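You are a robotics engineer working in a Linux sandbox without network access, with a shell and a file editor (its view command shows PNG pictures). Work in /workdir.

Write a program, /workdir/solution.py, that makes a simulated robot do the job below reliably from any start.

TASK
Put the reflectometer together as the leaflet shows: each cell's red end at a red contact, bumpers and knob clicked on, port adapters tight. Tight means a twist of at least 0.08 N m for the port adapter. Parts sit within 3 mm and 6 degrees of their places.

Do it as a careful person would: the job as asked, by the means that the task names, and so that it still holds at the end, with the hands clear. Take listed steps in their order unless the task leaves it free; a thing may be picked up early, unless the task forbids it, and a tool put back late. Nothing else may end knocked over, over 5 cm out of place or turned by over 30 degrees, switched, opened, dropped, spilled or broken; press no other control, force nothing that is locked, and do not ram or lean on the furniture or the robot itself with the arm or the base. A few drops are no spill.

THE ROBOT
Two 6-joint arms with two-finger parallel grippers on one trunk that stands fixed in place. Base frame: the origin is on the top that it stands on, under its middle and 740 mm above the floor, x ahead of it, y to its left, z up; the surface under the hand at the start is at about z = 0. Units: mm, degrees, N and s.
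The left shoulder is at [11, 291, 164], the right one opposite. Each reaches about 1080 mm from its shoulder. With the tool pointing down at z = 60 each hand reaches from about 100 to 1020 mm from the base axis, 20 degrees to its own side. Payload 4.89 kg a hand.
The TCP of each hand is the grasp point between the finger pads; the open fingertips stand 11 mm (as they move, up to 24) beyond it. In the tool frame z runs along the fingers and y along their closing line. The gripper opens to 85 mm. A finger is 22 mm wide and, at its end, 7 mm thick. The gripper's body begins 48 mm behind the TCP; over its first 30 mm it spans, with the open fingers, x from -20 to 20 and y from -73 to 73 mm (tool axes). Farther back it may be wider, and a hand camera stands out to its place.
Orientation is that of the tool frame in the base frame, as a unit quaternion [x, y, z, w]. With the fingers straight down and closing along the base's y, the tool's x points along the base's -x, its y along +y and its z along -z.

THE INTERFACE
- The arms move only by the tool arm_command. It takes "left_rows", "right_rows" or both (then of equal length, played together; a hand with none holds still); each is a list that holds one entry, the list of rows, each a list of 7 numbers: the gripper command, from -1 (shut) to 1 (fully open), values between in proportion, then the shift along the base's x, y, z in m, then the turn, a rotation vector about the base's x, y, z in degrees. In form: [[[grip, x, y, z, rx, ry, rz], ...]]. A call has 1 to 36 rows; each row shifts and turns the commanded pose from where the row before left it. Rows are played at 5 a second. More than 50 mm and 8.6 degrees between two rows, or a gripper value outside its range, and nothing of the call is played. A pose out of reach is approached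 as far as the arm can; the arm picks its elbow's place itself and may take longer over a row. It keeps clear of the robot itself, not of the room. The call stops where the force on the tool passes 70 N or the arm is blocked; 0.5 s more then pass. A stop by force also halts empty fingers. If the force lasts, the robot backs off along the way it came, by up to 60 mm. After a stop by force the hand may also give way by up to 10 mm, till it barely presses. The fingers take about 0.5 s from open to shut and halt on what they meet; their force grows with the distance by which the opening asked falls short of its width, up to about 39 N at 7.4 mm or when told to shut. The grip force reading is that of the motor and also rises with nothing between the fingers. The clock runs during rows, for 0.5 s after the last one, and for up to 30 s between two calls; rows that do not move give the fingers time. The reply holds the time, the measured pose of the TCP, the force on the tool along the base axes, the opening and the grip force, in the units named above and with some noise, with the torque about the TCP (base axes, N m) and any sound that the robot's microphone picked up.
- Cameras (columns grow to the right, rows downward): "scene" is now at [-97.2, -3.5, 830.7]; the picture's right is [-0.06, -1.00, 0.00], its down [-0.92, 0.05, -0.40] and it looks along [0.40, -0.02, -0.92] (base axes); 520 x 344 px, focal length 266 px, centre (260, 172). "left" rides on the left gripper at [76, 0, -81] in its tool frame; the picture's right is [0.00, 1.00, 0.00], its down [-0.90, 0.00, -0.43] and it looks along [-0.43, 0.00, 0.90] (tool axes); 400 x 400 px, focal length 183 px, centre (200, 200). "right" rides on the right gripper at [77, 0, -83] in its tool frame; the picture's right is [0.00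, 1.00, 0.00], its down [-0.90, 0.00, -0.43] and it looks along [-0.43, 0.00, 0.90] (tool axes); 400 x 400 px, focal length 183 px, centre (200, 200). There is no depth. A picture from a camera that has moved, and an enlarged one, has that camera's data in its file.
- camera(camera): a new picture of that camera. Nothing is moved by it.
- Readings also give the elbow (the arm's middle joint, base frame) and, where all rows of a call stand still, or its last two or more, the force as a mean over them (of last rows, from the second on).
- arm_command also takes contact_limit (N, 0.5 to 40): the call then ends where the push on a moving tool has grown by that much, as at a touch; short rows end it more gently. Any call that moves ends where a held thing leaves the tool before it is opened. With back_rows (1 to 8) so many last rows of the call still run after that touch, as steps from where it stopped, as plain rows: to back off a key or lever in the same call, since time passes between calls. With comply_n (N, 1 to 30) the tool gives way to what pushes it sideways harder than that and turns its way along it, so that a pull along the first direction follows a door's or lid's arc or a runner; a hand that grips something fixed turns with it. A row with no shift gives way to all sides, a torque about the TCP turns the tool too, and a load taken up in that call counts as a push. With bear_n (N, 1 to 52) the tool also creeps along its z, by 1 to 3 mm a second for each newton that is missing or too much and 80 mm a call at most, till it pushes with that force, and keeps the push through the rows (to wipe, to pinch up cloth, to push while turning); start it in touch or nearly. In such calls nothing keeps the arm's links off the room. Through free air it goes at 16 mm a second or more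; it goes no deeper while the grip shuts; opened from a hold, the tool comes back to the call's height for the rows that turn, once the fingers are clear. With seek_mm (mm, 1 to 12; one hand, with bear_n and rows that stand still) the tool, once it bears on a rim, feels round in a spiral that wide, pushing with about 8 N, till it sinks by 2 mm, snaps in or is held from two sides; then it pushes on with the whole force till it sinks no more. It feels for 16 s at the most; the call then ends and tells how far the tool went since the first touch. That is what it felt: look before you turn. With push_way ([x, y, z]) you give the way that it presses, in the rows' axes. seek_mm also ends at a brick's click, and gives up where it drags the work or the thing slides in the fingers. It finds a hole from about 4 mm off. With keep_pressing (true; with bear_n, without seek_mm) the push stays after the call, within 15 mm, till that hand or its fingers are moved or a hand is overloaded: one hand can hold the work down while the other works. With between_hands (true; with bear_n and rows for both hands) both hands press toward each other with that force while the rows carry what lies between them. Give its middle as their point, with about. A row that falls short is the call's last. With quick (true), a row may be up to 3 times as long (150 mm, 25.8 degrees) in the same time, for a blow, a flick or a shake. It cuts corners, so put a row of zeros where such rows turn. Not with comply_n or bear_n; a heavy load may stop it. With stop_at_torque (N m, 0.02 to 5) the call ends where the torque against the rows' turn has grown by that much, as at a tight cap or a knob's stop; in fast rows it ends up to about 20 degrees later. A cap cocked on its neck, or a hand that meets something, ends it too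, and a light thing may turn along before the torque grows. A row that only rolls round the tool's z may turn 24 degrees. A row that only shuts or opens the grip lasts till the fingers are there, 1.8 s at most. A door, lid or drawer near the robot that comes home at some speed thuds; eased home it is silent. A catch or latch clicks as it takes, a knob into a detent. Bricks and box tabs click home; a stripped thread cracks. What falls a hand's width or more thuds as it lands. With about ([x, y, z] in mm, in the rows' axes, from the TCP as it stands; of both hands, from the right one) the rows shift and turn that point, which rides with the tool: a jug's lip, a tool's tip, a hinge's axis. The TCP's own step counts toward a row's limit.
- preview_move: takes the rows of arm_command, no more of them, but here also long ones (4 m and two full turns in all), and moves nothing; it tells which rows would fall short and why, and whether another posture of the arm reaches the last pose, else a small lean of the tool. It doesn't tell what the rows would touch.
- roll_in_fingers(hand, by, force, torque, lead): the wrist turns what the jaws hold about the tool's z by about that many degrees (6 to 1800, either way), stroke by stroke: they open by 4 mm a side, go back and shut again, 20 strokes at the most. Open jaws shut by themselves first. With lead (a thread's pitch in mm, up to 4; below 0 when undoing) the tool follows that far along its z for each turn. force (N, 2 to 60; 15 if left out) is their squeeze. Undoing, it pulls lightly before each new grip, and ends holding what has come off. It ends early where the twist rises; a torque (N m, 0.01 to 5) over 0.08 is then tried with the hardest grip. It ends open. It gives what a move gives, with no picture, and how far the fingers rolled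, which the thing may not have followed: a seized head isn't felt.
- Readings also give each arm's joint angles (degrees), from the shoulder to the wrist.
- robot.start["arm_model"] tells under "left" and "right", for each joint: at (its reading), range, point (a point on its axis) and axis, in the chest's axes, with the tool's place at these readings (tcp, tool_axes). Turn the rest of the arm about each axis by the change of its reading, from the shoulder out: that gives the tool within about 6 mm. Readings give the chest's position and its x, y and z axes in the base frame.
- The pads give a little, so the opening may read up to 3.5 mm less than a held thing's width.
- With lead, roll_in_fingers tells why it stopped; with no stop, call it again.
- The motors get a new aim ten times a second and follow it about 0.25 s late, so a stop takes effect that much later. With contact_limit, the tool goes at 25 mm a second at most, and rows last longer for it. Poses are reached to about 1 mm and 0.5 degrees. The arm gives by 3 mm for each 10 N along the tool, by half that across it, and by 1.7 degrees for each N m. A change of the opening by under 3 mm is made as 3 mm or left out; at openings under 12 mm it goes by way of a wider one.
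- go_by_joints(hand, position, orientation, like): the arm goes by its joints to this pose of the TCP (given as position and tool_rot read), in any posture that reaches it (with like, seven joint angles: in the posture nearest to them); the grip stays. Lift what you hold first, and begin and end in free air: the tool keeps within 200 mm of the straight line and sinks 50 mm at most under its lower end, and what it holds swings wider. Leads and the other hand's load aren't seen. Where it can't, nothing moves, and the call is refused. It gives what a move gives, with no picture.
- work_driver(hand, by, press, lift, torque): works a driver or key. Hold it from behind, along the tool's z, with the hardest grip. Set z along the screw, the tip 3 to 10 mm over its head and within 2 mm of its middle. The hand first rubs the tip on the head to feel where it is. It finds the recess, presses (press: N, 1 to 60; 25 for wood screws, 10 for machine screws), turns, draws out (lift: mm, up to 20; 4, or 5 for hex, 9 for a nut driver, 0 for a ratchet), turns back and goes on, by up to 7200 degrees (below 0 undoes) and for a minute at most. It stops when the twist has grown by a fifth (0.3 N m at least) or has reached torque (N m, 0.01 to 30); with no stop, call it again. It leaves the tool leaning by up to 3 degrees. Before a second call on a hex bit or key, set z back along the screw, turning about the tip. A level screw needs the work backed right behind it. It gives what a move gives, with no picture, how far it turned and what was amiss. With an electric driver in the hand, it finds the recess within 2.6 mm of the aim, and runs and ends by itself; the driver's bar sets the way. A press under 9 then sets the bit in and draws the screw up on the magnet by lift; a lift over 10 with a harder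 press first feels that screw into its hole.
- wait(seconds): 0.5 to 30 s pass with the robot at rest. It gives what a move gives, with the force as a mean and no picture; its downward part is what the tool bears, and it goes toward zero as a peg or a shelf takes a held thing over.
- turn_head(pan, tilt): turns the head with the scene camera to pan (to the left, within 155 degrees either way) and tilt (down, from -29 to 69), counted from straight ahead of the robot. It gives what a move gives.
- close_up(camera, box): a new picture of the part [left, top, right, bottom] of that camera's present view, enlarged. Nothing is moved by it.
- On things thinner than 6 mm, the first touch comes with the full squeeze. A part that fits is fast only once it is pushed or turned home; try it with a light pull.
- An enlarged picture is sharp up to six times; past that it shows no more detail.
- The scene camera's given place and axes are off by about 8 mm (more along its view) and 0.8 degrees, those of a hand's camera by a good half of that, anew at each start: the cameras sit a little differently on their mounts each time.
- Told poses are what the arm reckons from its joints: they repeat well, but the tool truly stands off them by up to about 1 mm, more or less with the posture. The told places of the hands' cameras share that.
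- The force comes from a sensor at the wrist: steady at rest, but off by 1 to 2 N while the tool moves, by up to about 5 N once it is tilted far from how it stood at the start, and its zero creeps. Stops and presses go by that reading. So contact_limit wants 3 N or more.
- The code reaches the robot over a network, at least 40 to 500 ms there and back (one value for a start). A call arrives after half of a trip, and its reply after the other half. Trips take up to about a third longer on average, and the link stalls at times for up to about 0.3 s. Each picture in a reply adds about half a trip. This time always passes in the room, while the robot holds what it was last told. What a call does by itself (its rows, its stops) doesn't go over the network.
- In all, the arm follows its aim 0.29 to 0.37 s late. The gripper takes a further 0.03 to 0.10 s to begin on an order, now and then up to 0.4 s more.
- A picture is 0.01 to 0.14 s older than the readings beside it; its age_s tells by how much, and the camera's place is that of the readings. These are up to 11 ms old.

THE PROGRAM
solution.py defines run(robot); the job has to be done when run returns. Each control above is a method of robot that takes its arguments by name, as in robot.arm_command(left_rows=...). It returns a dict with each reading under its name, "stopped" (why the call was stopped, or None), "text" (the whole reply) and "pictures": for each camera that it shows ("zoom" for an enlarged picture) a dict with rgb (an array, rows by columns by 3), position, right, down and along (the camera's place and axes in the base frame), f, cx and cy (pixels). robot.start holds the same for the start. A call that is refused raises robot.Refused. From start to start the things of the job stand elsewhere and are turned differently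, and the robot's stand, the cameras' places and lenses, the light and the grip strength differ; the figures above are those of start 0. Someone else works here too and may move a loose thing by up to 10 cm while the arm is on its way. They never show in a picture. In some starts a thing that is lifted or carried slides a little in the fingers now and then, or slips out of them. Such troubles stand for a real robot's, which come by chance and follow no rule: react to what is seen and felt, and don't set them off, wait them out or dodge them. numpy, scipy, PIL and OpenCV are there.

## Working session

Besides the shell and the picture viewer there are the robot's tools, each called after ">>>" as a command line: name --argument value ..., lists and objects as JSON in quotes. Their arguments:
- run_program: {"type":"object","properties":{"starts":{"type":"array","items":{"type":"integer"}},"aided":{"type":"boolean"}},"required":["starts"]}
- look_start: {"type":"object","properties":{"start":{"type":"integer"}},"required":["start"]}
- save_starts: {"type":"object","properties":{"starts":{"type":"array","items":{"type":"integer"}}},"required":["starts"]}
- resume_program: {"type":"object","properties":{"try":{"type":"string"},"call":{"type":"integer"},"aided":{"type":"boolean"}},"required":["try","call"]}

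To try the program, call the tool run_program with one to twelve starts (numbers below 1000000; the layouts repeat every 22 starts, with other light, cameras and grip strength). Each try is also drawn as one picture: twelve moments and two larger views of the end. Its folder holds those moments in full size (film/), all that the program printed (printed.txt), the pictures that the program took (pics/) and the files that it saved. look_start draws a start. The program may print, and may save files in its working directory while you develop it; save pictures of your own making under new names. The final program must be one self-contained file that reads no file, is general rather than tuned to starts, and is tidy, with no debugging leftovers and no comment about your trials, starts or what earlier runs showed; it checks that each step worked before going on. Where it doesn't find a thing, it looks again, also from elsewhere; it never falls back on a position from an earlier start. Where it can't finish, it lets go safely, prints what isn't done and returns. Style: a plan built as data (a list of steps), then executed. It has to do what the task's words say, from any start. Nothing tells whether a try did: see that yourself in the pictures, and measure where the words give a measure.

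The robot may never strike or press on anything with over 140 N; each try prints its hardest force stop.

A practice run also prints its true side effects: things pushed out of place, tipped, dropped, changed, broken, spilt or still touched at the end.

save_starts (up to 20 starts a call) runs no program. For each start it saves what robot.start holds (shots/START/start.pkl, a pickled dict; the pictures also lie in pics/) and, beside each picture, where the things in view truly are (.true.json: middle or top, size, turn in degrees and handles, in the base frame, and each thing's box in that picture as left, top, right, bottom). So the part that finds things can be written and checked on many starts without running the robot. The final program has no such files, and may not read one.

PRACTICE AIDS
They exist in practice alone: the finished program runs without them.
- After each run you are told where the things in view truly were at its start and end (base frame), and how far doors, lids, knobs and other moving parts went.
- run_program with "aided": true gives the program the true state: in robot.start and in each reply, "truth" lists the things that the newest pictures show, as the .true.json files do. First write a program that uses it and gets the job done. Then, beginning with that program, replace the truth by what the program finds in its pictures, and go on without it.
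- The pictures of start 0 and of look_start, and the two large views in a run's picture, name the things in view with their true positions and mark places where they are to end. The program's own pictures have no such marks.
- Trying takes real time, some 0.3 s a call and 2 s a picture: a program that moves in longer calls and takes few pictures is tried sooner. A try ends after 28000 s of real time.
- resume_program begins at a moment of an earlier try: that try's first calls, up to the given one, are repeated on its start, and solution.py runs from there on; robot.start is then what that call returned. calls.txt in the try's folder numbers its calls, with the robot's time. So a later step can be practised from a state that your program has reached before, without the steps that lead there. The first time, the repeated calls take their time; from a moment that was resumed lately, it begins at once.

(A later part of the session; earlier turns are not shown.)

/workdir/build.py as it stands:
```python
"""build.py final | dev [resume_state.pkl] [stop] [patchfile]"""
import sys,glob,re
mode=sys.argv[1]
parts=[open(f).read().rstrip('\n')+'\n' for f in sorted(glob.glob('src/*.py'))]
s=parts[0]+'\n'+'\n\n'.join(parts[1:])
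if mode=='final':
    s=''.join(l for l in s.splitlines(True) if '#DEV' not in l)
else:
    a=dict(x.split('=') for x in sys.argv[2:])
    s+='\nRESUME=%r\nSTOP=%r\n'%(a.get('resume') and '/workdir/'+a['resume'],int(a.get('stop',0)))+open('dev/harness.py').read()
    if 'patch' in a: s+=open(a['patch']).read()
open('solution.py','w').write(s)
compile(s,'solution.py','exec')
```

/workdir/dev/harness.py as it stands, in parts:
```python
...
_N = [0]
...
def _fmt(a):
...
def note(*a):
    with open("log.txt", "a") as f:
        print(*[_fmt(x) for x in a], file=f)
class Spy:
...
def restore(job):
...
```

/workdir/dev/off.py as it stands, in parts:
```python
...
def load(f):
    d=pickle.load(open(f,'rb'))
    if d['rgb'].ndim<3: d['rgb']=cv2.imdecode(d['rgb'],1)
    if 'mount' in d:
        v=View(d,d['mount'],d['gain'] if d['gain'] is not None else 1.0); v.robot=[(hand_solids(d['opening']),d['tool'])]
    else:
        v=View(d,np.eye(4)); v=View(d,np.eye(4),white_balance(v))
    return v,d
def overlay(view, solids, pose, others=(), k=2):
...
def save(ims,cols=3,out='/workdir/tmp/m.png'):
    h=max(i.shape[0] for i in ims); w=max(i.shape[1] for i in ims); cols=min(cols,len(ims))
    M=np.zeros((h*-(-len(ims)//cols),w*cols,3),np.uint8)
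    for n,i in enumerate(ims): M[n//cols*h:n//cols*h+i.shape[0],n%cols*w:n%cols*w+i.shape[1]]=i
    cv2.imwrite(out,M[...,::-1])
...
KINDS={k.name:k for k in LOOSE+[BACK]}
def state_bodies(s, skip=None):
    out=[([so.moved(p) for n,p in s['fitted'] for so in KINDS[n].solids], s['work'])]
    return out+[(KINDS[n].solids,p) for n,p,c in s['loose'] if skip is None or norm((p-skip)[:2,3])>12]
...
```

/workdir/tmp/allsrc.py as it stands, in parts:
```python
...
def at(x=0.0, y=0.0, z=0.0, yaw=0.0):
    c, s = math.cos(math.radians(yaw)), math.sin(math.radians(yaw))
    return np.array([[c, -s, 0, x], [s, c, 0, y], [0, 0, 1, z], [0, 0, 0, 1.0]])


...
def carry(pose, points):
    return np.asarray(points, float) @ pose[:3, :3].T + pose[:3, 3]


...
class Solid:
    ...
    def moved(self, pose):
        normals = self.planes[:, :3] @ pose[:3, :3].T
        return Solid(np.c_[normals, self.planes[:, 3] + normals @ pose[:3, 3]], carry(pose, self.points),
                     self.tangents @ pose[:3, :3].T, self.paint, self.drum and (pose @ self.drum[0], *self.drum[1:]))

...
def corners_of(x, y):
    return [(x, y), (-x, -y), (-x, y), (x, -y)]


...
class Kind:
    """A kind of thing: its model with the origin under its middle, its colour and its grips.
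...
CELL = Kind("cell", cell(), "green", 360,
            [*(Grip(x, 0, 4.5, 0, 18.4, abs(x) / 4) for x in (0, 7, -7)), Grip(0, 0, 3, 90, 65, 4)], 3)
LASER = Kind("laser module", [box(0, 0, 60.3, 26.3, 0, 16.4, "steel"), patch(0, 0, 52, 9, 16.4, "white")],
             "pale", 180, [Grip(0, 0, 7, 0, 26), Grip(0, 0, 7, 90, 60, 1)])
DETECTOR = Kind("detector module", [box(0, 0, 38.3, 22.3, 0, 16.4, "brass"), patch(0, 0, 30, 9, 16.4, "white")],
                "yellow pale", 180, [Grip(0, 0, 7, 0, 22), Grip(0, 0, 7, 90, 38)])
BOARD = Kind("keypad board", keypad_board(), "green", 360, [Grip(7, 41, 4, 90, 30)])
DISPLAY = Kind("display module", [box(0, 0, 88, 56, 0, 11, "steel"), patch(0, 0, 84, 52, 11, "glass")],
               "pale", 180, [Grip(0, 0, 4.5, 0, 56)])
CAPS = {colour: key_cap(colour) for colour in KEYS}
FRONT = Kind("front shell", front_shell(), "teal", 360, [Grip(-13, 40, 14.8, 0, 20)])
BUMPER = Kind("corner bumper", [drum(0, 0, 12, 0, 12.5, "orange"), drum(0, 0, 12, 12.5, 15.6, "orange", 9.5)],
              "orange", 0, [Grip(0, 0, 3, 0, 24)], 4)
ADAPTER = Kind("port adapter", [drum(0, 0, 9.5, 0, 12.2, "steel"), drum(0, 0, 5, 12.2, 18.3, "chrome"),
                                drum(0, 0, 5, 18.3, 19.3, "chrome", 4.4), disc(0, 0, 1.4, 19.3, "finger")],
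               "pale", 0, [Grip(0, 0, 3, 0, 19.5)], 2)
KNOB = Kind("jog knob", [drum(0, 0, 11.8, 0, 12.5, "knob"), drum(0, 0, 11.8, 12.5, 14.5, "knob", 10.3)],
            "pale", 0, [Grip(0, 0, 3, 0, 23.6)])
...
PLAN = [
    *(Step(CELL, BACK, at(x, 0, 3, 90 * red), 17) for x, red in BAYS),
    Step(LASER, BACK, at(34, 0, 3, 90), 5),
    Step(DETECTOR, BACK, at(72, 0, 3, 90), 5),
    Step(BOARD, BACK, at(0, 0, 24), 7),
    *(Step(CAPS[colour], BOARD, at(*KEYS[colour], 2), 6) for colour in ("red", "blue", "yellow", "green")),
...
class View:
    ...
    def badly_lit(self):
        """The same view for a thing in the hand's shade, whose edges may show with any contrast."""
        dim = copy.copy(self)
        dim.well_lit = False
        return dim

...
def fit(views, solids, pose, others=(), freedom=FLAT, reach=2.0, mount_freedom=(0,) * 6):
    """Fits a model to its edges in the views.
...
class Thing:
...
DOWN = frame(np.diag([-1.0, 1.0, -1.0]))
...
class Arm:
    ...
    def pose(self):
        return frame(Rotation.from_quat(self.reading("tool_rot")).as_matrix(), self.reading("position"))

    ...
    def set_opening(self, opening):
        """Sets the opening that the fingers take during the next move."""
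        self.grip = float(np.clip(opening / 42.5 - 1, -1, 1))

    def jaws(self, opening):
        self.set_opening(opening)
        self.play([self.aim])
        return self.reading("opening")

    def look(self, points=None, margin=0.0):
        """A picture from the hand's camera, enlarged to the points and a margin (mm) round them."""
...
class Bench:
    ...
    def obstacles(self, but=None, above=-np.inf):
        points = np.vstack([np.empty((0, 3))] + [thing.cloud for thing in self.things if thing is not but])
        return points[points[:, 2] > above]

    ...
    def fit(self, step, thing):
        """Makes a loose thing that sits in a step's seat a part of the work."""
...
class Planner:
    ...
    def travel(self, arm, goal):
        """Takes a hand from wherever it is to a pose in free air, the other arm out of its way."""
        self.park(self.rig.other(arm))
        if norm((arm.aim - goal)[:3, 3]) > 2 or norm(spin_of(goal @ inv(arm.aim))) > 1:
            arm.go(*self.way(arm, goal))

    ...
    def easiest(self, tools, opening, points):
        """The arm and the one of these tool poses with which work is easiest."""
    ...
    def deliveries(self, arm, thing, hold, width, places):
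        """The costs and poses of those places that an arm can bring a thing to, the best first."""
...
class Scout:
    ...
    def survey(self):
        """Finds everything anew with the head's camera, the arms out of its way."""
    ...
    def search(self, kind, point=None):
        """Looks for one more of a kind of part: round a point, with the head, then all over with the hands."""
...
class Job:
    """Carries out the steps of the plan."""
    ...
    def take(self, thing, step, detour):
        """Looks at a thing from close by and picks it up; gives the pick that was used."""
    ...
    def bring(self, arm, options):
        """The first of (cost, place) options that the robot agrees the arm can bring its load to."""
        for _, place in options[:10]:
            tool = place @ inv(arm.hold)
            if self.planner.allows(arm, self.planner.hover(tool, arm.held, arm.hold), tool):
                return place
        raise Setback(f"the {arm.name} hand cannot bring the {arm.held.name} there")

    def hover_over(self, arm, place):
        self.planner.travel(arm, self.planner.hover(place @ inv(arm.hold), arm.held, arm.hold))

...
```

View /workdir/tmp/m.png

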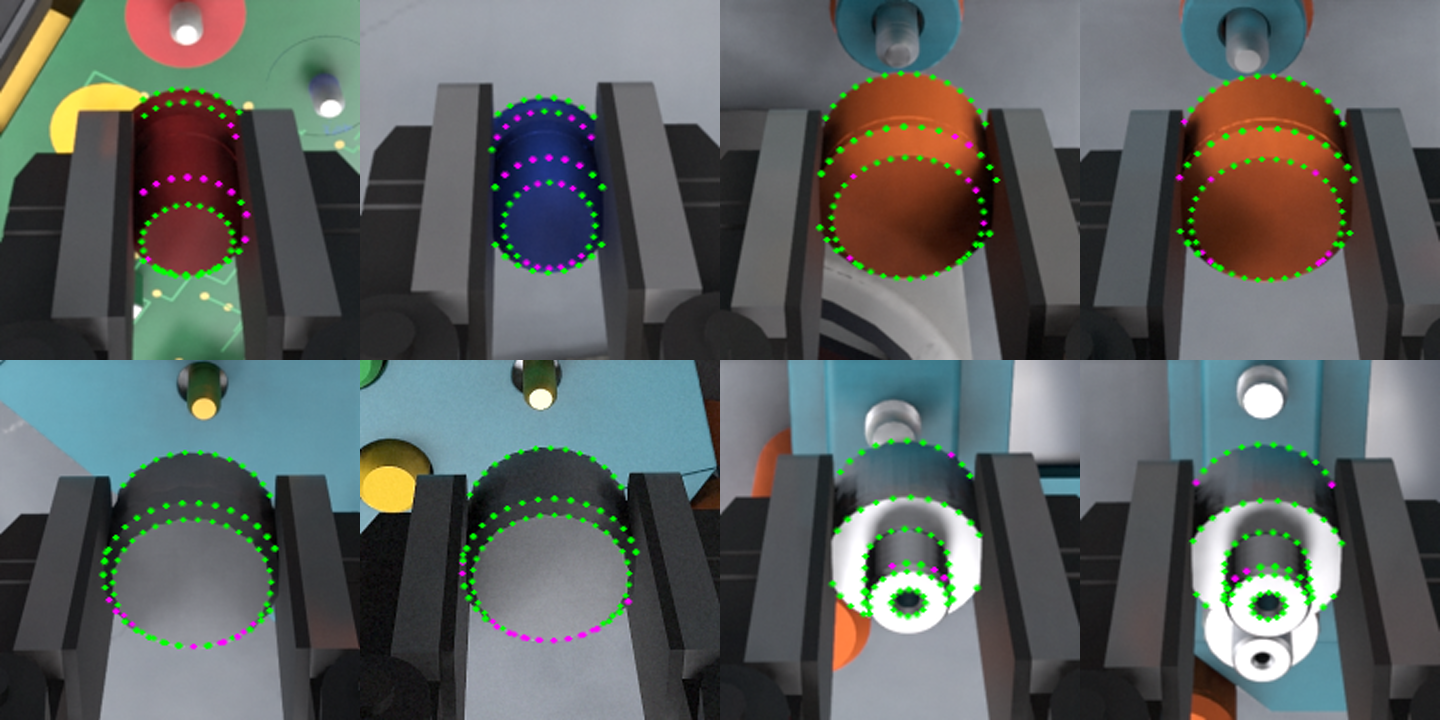

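```bash
cd /workdir && cat > tmp/t10.py <<'E'
exec(open('/workdir/dev/off.py').read())
ims=[]
for f in ['018_start31/rec/0509','018_start26/rec/0519']:
    v,d=load('/workdir/runs/%s.pkl'%f); B=state_bodies(d['state']); o=B[1:]+[(KINDS[d['held']].solids,d['tool']@d['hold'])]
    r=fit([v],B[0][0],B[0][1],o,(5,5,.3,.1,.1,3))
    u=fit([v.badly_lit()],B[0][0],B[0][1],o,(5,5,.3,.1,.1,3))
    print(f,_fmt(r.pose),r.support,_fmt(u.pose),u.support,[_fmt(p) for n,p in d['state']['fitted'] if n in('front shell','keypad board')])
    ims.append(overlay(v,B[0][0],r.pose,o,2))
save(ims,2)
E
python3 tmp/t10.py
```

```text
018_start31/rec/0509 <243.83 -88.44 -0.42 y-175.37 t0.02> 0.5490095672669796 <243.87 -88.46 -0.32 y-175.41 t0.01> 0.628415300546448 ['<0.29 -0.00 24.00 y-0.03 t0.00>', '<-0.36 0.45 27.00 y-0.43 t0.00>']
018_start26/rec/0519 <213.43 95.91 0.42 y178.30 t0.08> 0.6459238911162447 <213.41 95.83 0.31 y178.24 t0.04> 0.6802780191138144 ['<0.37 0.31 24.00 y-0.12 t0.00>', '<0.35 -0.14 27.00 y0.08 t0.00>']
```

View /workdir/tmp/m.png

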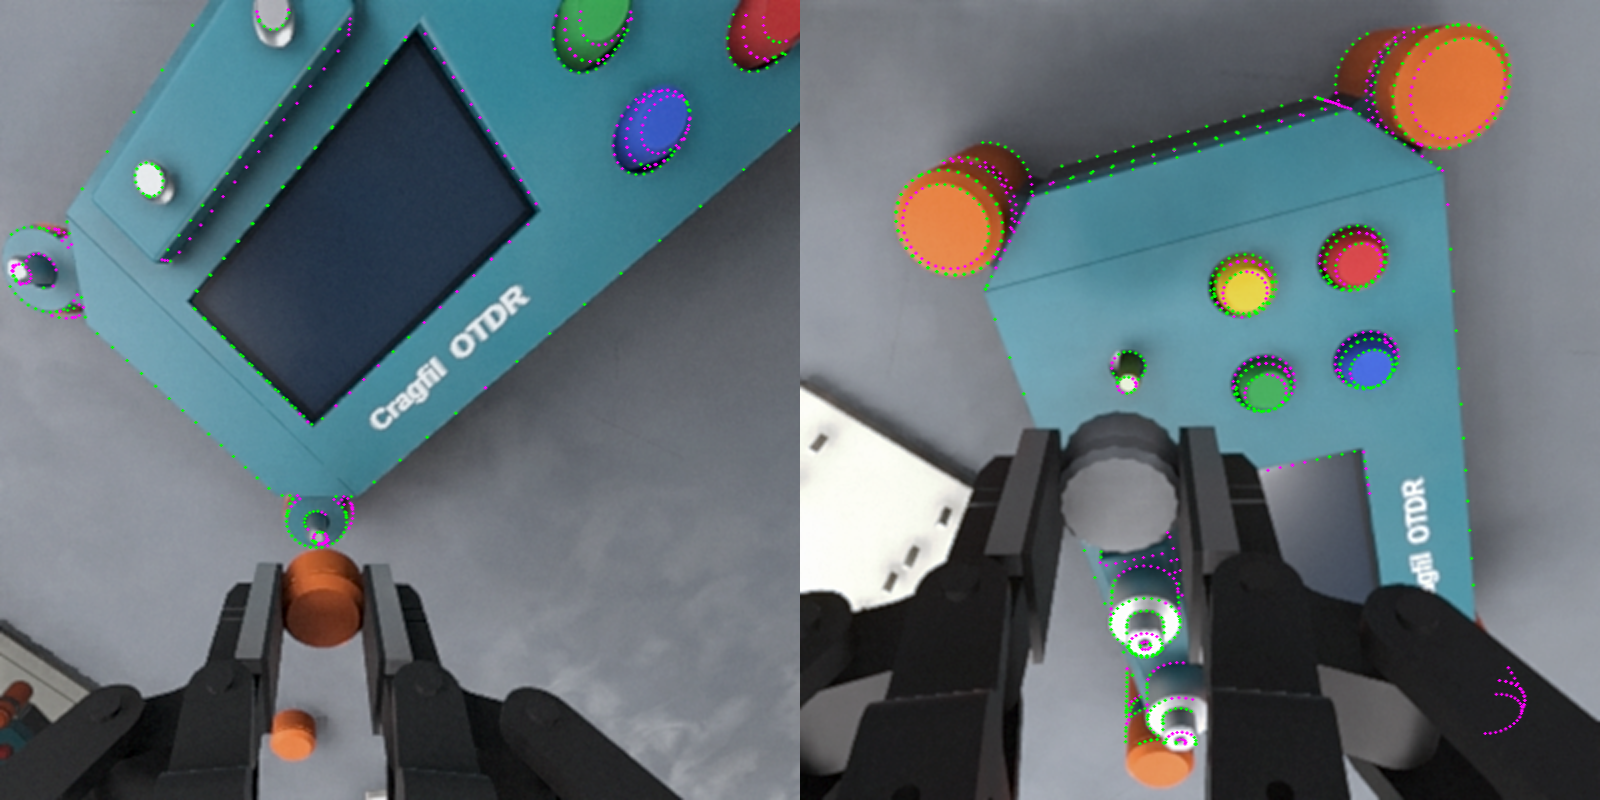

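```bash
cd /workdir && for r in 017_start24 017_start5 018_start5 018_start0 018_start6; do echo $r; grep -B2 -A4 'slipped' runs/$r/log.txt | grep -v 'preview\|shown' | cut -c1-210; done; grep -h '^work' runs/018*/log.txt | awk '{print $7}' | sort | uniq -c | head -12
```

```text
017_start24
    #60 t149/190 r 16  [246.8, 12.8, 86.6] F [-0.5, 0.1, -0.4] Tz -0.01 o 0.00 20.30 stopped in row 13 (right hand): the held thing left the tool; the commanded pose is now the measured one 
SETBACK the cell slipped out of the fingers
pick cell <298.88 -331.49 0.00 y-119.34 t0.00> right grip(0,0,y0,w18.4) 0 True 4.27 [-11.43 216.62 28.41 -107.91 0.00 0.00] room 97.37
    #62 t155/194 r 23  [264.3, -391.4, 84.0] F [0.3, 0.8, -0.3] Tz -0.01 o 26.90 0.10  
sighted cell <299.78 -331.44 -0.28 y-119.49 t0.12> 0.90 off [0.90 0.04 -0.28]
017_start5
018_start5
    #109 t269/421 r 20  [378.6, -345.2, 92.2] F [0.1, -0.5, -0.3] Tz -0.01 o 0.00 26.10 stopped in row 6 (right hand): the held thing left the tool; the commanded pose is now the measured one 
SETBACK the laser module slipped out of the fingers
    #111 t272/424 r 8  [404.5, -359.8, 209.8] F [-0.7, 0.1, -0.6] Tz -0.01 o 85.10 0.10  
  candidate laser module [368.67 -356.89 0.00] 157.47 1.00
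  candidate laser module [368.67 -356.89 0.00] 157.47 1.00
--
    #145 t331/481 r 21  [309.3, -46.2, 92.3] F [0.0, -0.4, -0.2] Tz 0.00 o 0.00 11.40 stopped in row 21 (right hand): the held thing left the tool; the commanded pose is now the measured one 
SETBACK the detector module slipped out of the fingers
    #147 t334/484 r 8  [308.9, -16.5, 210.5] F [-1.2, -0.3, -0.3] Tz -0.02 o 85.10 0.10  
    #149 t344/492 r 36  [-144.9, -824.8, 288.5] F [-0.6, 0.2, 1.4] Tz 0.00 o 85.10 0.00  
    #150 t346/493 r 8  [-298.2, -693.1, 300.8] F [0.3, 0.0, 0.0] Tz 0.00 o 85.10 0.10  
018_start0
    #111 t289/397 l 20  [169.7, -319.9, 88.2] F [-0.2, 0.3, -0.3] Tz 0.00 o 0.00 31.00 stopped in row 5 (left hand): the held thing left the tool; the commanded pose is now the measured one 
SETBACK the laser module slipped out of the fingers
    #112 t298/405 l 36  [534.5, 669.4, 190.9] F [0.2, 0.1, -0.2] Tz 0.02 o 0.00 31.60  
    #113 t306/410 l 35  [-299.2, 693.6, 298.0] F [0.1, 0.5, 0.0] Tz 0.02 o 0.00 31.20  
    #115 t315/418 r 36  [201.7, -322.8, 330.1] F [0.3, -0.6, 0.3] Tz -0.04 o 85.10 0.00  
--
    #417 t984/1165 r 20  [234.9, 128.4, 103.6] F [0.4, -0.7, 0.0] Tz -0.02 o 0.00 30.40 stopped in row 19 (right hand): the held thing left the tool; the commanded pose is now the measured one 
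SETBACK the front shell slipped out of the fingers
    #419 t987/1167 r 8  [204.8, 128.3, 209.6] F [0.6, -0.2, -0.9] Tz -0.02 o 85.10 0.00  
  candidate front shell [205.13 175.97 -0.21] 168.23 0.65
  candidate front shell [205.18 175.91 -0.29] -11.76 0.38
018_start6
    #390 t807/1021 r 16  [128.9, 169.3, 103.9] F [-0.4, -0.3, -0.5] Tz 0.00 o 0.00 33.20 stopped in row 7 (right hand): the held thing left the tool; the commanded pose is now the measured one 
SETBACK the front shell slipped out of the fingers
    #392 t811/1024 r 12  [159.0, 169.0, 210.2] F [-0.9, 0.0, -0.5] Tz 0.01 o 85.10 0.00  
  candidate front shell [91.56 185.44 -0.05] -132.76 0.80
  candidate front shell [91.59 185.42 -0.00] 47.26 0.39
      1 0.04
      1 0.39
      2 0.40
      2 0.42
      1 0.43
      1 0.44
      2 0.45
      2 0.48
      5 0.50
      2 0.51
      2 0.52
      2 0.53
```

```bash
cd /workdir && cat > tmp/p2.py <<'E'

def run(robot):
    robot = Spy(robot)
    job = Job(robot); restore(job)
    b, pl = job.bench, job.planner
    job.scout.survey()
    rng = np.random.default_rng(int(abs(b.work.pose[0,3])*100))
    sets = [[CELL, LASER, DETECTOR, CELL, CAPS["red"], BUMPER, ADAPTER, KNOB, DISPLAY], [LASER, DETECTOR, BOARD, CAPS["yellow"], BUMPER, FRONT]]
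    for n, kind in enumerate(sets[int(b.work.pose[1,3] > 0)]):
        try:
            step = next(s for s in PLAN if s.kind is kind)
            things = [t for t in b.loose if t.kind is kind]
            if not things: continue
            arm = job.take(things[0], step, 5).arm
            a = n * 2.4
            edge = carry(b.work.pose, np.clip([130 * math.cos(a), 80 * math.sin(a), 0], [-96, -54, 0], [96, 54, 0]) * (1.7 if not kind.period else 0.5 if kind.large else 1) + rng.uniform(-7, 7, 3))
            job.hover_over(arm, job.bring(arm, pl.deliveries(arm, arm.load, arm.hold, arm.width, [at(*edge[:2], 50, y) for y in range(0, 360, 45)])))
            arm.held = None
            arm.jaws(85)
            for off in (30, -90):
                arm, tool = pl.easiest([at(*edge[:2], 200, yaw) @ at(x=off) @ DOWN for yaw in range(0, 360, 30)], 85, b.obstacles(above=100))
                arm.set_opening(85)
                pl.travel(arm, tool)
                arm.look([(edge[0] + x, edge[1] + y, 0) for x, y in corners_of(70 + kind.radius / 2, 70 + kind.radius / 2)])
                note("dropped", kind.name, "|", edge, _N[0])
        except Setback as e:
            note("SETBACK", e)
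            if any(a.held for a in job.rig.arms): break
E
python3 build.py dev patch=tmp/p2.py
```

```text
(no output)
```

>>> run_program --starts '[31,26,24,29]' --aided true

```text
start 31: the program crashed; ended at 213 s after 88 calls; force stops 0; side effects: none; picture: runs/021_start31/film.png
truly, at the start (base frame, mm): back shell middle [244.0, -89.0, 22.0], turned -176.0 degrees; banded cell middle [243.0, -271.0, 15.0], turned -83.0 degrees; banded cell middle [350.0, -303.0, 9.0], turned 116.0 degrees; banded cell middle [248.0, -444.0, 9.0], turned -95.0 degrees; laser module middle [337.0, -379.0, 9.0], turned 12.0 degrees; detector module middle [334.0, -460.0, 9.0], turned -113.0 degrees; keypad board middle [483.0, 226.0, 26.0], turned -30.0 degrees; display module middle [505.0, -420.0, 6.0], turned -100.0 degrees; green key cap middle [323.0, -248.0, 10.0], turned -18.0 degrees; yellow key cap middle [488.0, -512.0, 10.0], turned 28.0 degrees; front shell middle [233.0, 236.0, 14.0], turned 129.0 degrees; jog knob middle [397.0, -431.0, 7.0], turned -144.0 degrees; port adapter middle [473.0, -231.0, 10.0], turned -4.0 degrees; port adapter middle [469.0, -291.0, 10.0], turned 30.0 degrees; corner bumper middle [442.0, 77.0, 8.0], turned -40.0 degrees; corner bumper middle [342.0, 46.0, 8.0], turned 28.0 degrees
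truly, at the end (base frame, mm): back shell middle [244.0, -89.0, 22.0], turned -176.0 degrees; banded cell middle [190.0, -78.0, 17.0], turned -81.0 degrees; banded cell middle [164.0, -124.0, 29.0], turned 177.0 degrees; banded cell middle [248.0, -444.0, 9.0], turned -95.0 degrees; laser module middle [303.0, -198.0, 10.0], turned -44.0 degrees; keypad board middle [483.0, 226.0, 26.0], turned -30.0 degrees; display module middle [505.0, -420.0, 6.0], turned -100.0 degrees; green key cap middle [323.0, -248.0, 10.0], turned -18.0 degrees; red key cap middle [268.0, -216.0, 10.0], turned 8.0 degrees; front shell middle [233.0, 236.0, 14.0], turned 129.0 degrees; port adapter middle [473.0, -231.0, 10.0], turned -4.0 degrees; port adapter middle [469.0, -291.0, 10.0], turned 30.0 degrees; corner bumper middle [442.0, 77.0, 8.0], turned -40.0 degrees; corner bumper middle [342.0, 46.0, 8.0], turned 28.0 degrees; corner bumper middle [412.0, -189.0, 8.0], turned -88.0 degrees; corner bumper middle [420.0, -121.0, 8.0], turned 130.0 degrees
Traceback (most recent call last):
  File "solution.py", line 1867, in run
    arm = job.take(things[0], step, 5).arm
          ~~~~~~~~^^^^^^^^^^^^^^^^^^^^
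  File "solution.py", line 1493, in take
    picks = planner.picks(thing, step, detour)
  File "solution.py", line 1227, in picks
    seats, slack = self.bench.seats_of(step), 2 if thing.seen_close else 8
                   ~~~~~~~~~~~~~~~~~~~^^^^^^
  File "solution.py", line 1043, in seats_of
    return [self.seat_of(step) @ at(yaw=yaw) for yaw in range(0, 360, step.kind.period or 15)]
            ~~~~~~~~~~~~^^^^^^
  File "solution.py", line 1039, in seat_of
    return self.work.pose @ next(part.pose for part in self.fitted if part.kind is step.base) @ step.seat
                            ~~~~^^^^^^^^^^^^^^^^^^^^^^^^^^^^^^^^^^^^^^^^^^^^^^^^^^^^^^^^^^^^^
StopIteration

start 26: the program crashed; ended at 242 s after 91 calls; force stops 0; side effects: none; picture: runs/021_start26/film.png
truly, at the start (base frame, mm): back shell middle [214.0, 96.0, 22.0], turned 178.0 degrees; banded cell middle [200.0, -37.0, 15.0], turned -56.0 degrees; banded cell middle [222.0, -69.0, 15.0], turned -56.0 degrees; banded cell middle [141.0, -179.0, 9.0], turned 29.0 degrees; laser module middle [159.0, -263.0, 9.0], turned -79.0 degrees; detector module middle [373.0, -211.0, 9.0], turned -59.0 degrees; keypad board middle [502.0, 394.0, 29.0], turned 90.0 degrees; display module middle [344.0, -50.0, 6.0], turned -93.0 degrees; green key cap middle [551.0, -268.0, 10.0], turned 32.0 degrees; yellow key cap middle [317.0, -284.0, 10.0], turned 178.0 degrees; blue key cap middle [380.0, 161.0, 10.0], turned -65.0 degrees; red key cap middle [537.0, -201.0, 10.0], turned 146.0 degrees; front shell middle [265.0, 360.0, 14.0], turned 4.0 degrees; jog knob middle [366.0, -129.0, 7.0], turned 114.0 degrees; port adapter middle [280.0, -177.0, 10.0], turned -120.0 degrees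; port adapter middle [480.0, -283.0, 10.0], turned -144.0 degrees
truly, at the end (base frame, mm): back shell middle [214.0, 96.0, 22.0], turned 178.0 degrees; banded cell middle [200.0, -37.0, 15.0], turned -56.0 degrees; banded cell middle [222.0, -69.0, 15.0], turned -56.0 degrees; banded cell middle [141.0, -179.0, 9.0], turned 29.0 degrees; laser module middle [40.0, 93.0, 9.0], turned -93.0 degrees; detector module middle [362.0, 35.0, 11.0], turned 57.0 degrees; keypad board middle [206.0, 125.0, 40.0], turned 48.0 degrees; display module middle [344.0, -50.0, 6.0], turned -93.0 degrees; blue key cap middle [380.0, 161.0, 10.0], turned -65.0 degrees; front shell middle [265.0, 360.0, 14.0], turned 4.0 degrees; jog knob middle [366.0, -129.0, 7.0], turned 114.0 degrees; port adapter middle [280.0, -177.0, 10.0], turned -120.0 degrees; corner bumper middle [385.0, 220.0, 8.0], turned 127.0 degrees; corner bumper middle [449.0, 182.0, 8.0], turned 42.0 degrees; corner bumper middle [384.0, 64.0, 8.0], turned 175.0 degrees; corner bumper middle [432.0, 20.0, 8.0], turned -74.0 degrees
Traceback (most recent call last):
  File "solution.py", line 1867, in run
    arm = job.take(things[0], step, 5).arm
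          ~~~~~~~~^^^^^^^^^^^^^^^^^^^^
  File "solution.py", line 1493, in take
    picks = planner.picks(thing, step, detour)
  File "solution.py", line 1227, in picks
    seats, slack = self.bench.seats_of(step), 2 if thing.seen_close else 8
                   ~~~~~~~~~~~~~~~~~~~^^^^^^
  File "solution.py", line 1043, in seats_of
    return [self.seat_of(step) @ at(yaw=yaw) for yaw in range(0, 360, step.kind.period or 15)]
            ~~~~~~~~~~~~^^^^^^
  File "solution.py", line 1039, in seat_of
    return self.work.pose @ next(part.pose for part in self.fitted if part.kind is step.base) @ step.seat
                            ~~~~^^^^^^^^^^^^^^^^^^^^^^^^^^^^^^^^^^^^^^^^^^^^^^^^^^^^^^^^^^^^^
StopIteration

start 24: the program crashed; ended at 206 s after 84 calls; force stops 0; side effects: none; picture: runs/021_start24/film.png
truly, at the start (base frame, mm): back shell middle [263.0, 20.0, 22.0], turned -80.0 degrees; banded cell middle [284.0, -128.0, 9.0], turned -93.0 degrees; banded cell middle [175.0, -140.0, 9.0], turned 136.0 degrees; banded cell middle [299.0, -331.0, 9.0], turned 151.0 degrees; laser module middle [474.0, -372.0, 9.0], turned 102.0 degrees; detector module middle [328.0, -439.0, 9.0], turned 158.0 degrees; keypad board middle [503.0, 325.0, 29.0], turned -145.0 degrees; display module middle [370.0, -183.0, 6.0], turned 93.0 degrees; green key cap middle [394.0, -301.0, 10.0], turned 94.0 degrees; yellow key cap middle [453.0, -145.0, 10.0], turned 46.0 degrees; red key cap middle [463.0, -305.0, 10.0], turned -137.0 degrees; front shell middle [221.0, 282.0, 14.0], turned 1.0 degrees; jog knob middle [449.0, -255.0, 7.0], turned 106.0 degrees; port adapter middle [454.0, -193.0, 10.0], turned -93.0 degrees; port adapter middle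 [357.0, -352.0, 10.0], turned -116.0 degrees; corner bumper middle [395.0, 140.0, 8.0], turned -92.0 degrees
truly, at the end (base frame, mm): back shell middle [263.0, 20.0, 22.0], turned -80.0 degrees; banded cell middle [284.0, -128.0, 9.0], turned -93.0 degrees; banded cell middle [175.0, -140.0, 9.0], turned 136.0 degrees; banded cell middle [299.0, -331.0, 9.0], turned 151.0 degrees; laser module middle [266.0, -59.0, 24.0], turned 128.0 degrees; detector module middle [355.0, 92.0, 9.0], turned -128.0 degrees; keypad board middle [237.0, 7.0, 40.0], turned 180.0 degrees; display module middle [370.0, -183.0, 6.0], turned 93.0 degrees; front shell middle [221.0, 282.0, 14.0], turned 1.0 degrees; jog knob middle [449.0, -255.0, 7.0], turned 106.0 degrees; corner bumper middle [395.0, 140.0, 8.0], turned -92.0 degrees; corner bumper middle [396.0, 51.0, 8.0], turned -102.0 degrees; corner bumper middle [473.0, 6.0, 8.0], turned -91.0 degrees; corner bumper middle [406.0, -54.0, 8.0], turned -17.0 degrees; cell rest middle [274.0, -214.0, 8.0], turned -96.0 degrees; board rest middle [456.0, 304.0, 8.0], turned -120.0 degrees
Traceback (most recent call last):
  File "solution.py", line 1867, in run
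    arm = job.take(things[0], step, 5).arm
          ~~~~~~~~^^^^^^^^^^^^^^^^^^^^
  File "solution.py", line 1493, in take
    picks = planner.picks(thing, step, detour)
  File "solution.py", line 1227, in picks
    seats, slack = self.bench.seats_of(step), 2 if thing.seen_close else 8
                   ~~~~~~~~~~~~~~~~~~~^^^^^^
  File "solution.py", line 1043, in seats_of
    return [self.seat_of(step) @ at(yaw=yaw) for yaw in range(0, 360, step.kind.period or 15)]
            ~~~~~~~~~~~~^^^^^^
  File "solution.py", line 1039, in seat_of
    return self.work.pose @ next(part.pose for part in self.fitted if part.kind is step.base) @ step.seat
                            ~~~~^^^^^^^^^^^^^^^^^^^^^^^^^^^^^^^^^^^^^^^^^^^^^^^^^^^^^^^^^^^^^
StopIteration

start 29: the program crashed; ended at 217 s after 78 calls; force stops 0; side effects: none; picture: runs/021_start29/film.png
truly, at the start (base frame, mm): back shell middle [309.0, 26.0, 22.0], turned -92.0 degrees; banded cell middle [59.0, -123.0, 9.0], turned -171.0 degrees; banded cell middle [319.0, -180.0, 15.0], turned -91.0 degrees; banded cell middle [98.0, -216.0, 9.0], turned 97.0 degrees; laser module middle [447.0, -400.0, 9.0], turned 164.0 degrees; detector module middle [238.0, -301.0, 9.0], turned -33.0 degrees; keypad board middle [528.0, 319.0, 29.0], turned 37.0 degrees; display module middle [123.0, 18.0, 6.0], turned -35.0 degrees; green key cap middle [535.0, -315.0, 10.0], turned 105.0 degrees; blue key cap middle [460.0, -118.0, 10.0], turned 117.0 degrees; front shell middle [195.0, 300.0, 14.0], turned 87.0 degrees; jog knob middle [504.0, -384.0, 7.0], turned 89.0 degrees; port adapter middle [406.0, -112.0, 10.0], turned 180.0 degrees; port adapter middle [458.0, -234.0, 10.0], turned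 -46.0 degrees; corner bumper middle [325.0, 191.0, 8.0], turned -89.0 degrees; corner bumper middle [415.0, 88.0, 8.0], turned -100.0 degrees
truly, at the end (base frame, mm): back shell middle [309.0, 26.0, 22.0], turned -92.0 degrees; banded cell middle [59.0, -123.0, 9.0], turned -171.0 degrees; banded cell middle [319.0, -180.0, 15.0], turned -91.0 degrees; banded cell middle [98.0, -216.0, 9.0], turned 97.0 degrees; laser module middle [446.0, -399.0, 9.0], turned 164.0 degrees; detector module middle [334.0, 168.0, 17.0], turned 7.0 degrees; keypad board middle [288.0, 25.0, 40.0], turned 0.0 degrees; display module middle [123.0, 18.0, 6.0], turned -35.0 degrees; blue key cap middle [460.0, -118.0, 10.0], turned 117.0 degrees; red key cap middle [237.0, -197.0, 10.0], turned 37.0 degrees; front shell middle [195.0, 300.0, 14.0], turned 87.0 degrees; jog knob middle [504.0, -384.0, 7.0], turned 89.0 degrees; port adapter middle [406.0, -112.0, 10.0], turned 180.0 degrees; corner bumper middle [325.0, 193.0, 8.0], turned -89.0 degrees; corner bumper middle [415.0, 88.0, 8.0], turned -100.0 degrees; corner bumper middle [457.0, -32.0, 8.0], turned -100.0 degrees
Traceback (most recent call last):
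  File "solution.py", line 1867, in run
    arm = job.take(things[0], step, 5).arm
          ~~~~~~~~^^^^^^^^^^^^^^^^^^^^
  File "solution.py", line 1493, in take
    picks = planner.picks(thing, step, detour)
  File "solution.py", line 1227, in picks
    seats, slack = self.bench.seats_of(step), 2 if thing.seen_close else 8
                   ~~~~~~~~~~~~~~~~~~~^^^^^^
  File "solution.py", line 1043, in seats_of
    return [self.seat_of(step) @ at(yaw=yaw) for yaw in range(0, 360, step.kind.period or 15)]
            ~~~~~~~~~~~~^^^^^^
  File "solution.py", line 1039, in seat_of
    return self.work.pose @ next(part.pose for part in self.fitted if part.kind is step.base) @ step.seat
                            ~~~~^^^^^^^^^^^^^^^^^^^^^^^^^^^^^^^^^^^^^^^^^^^^^^^^^^^^^^^^^^^^^
StopIteration
```

```bash
cd /workdir && cat > tmp/dr.py <<'E'
exec(open('/workdir/dev/off.py').read())
def drops(runs):
    out=[]
    for r in sorted(sum((glob.glob('/workdir/runs/%s*'%x) for x in runs),[])):
        L=[l.strip() for l in open(r+'/log.txt') if l.startswith('dropped')]
        for a,b in zip(L[::2],L[1::2]):
            kind=KINDS[a[8:].split(' |')[0]]; pt=np.array([float(x) for x in re.search(r'\[(.*)\]',a).group(1).split()])
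            (v1,d),(v2,_)=[load(r+'/rec/%04d.pkl'%int(x.split()[-1])) for x in (a,b)]
            s=d['state']
            things=[Thing(Kind('work',[so.moved(p) for n,p in s['fitted'] for so in KINDS[n].solids],'orange',360),s['work'])]+[Thing(KINDS[n],p) for n,p,c in s['loose']]
            out.append((r.split('_')[-1],kind,pt,[v1,v2],things))
    return out
E
python3 - <<'E'
exec(open('/workdir/tmp/dr.py').read())
D=drops(['021'])
print([(d[0],d[1].name) for d in D])
save([cv2.resize(np.clip(d[3][0].rgb,0,255).astype(np.uint8),(300,300),interpolation=cv2.INTER_AREA) for d in D],5)
E
```

```text
[('start24', 'laser module'), ('start24', 'detector module'), ('start24', 'keypad board'), ('start26', 'laser module'), ('start26', 'detector module'), ('start26', 'keypad board'), ('start29', 'detector module'), ('start29', 'keypad board'), ('start31', 'cell'), ('start31', 'laser module'), ('start31', 'cell')]
```

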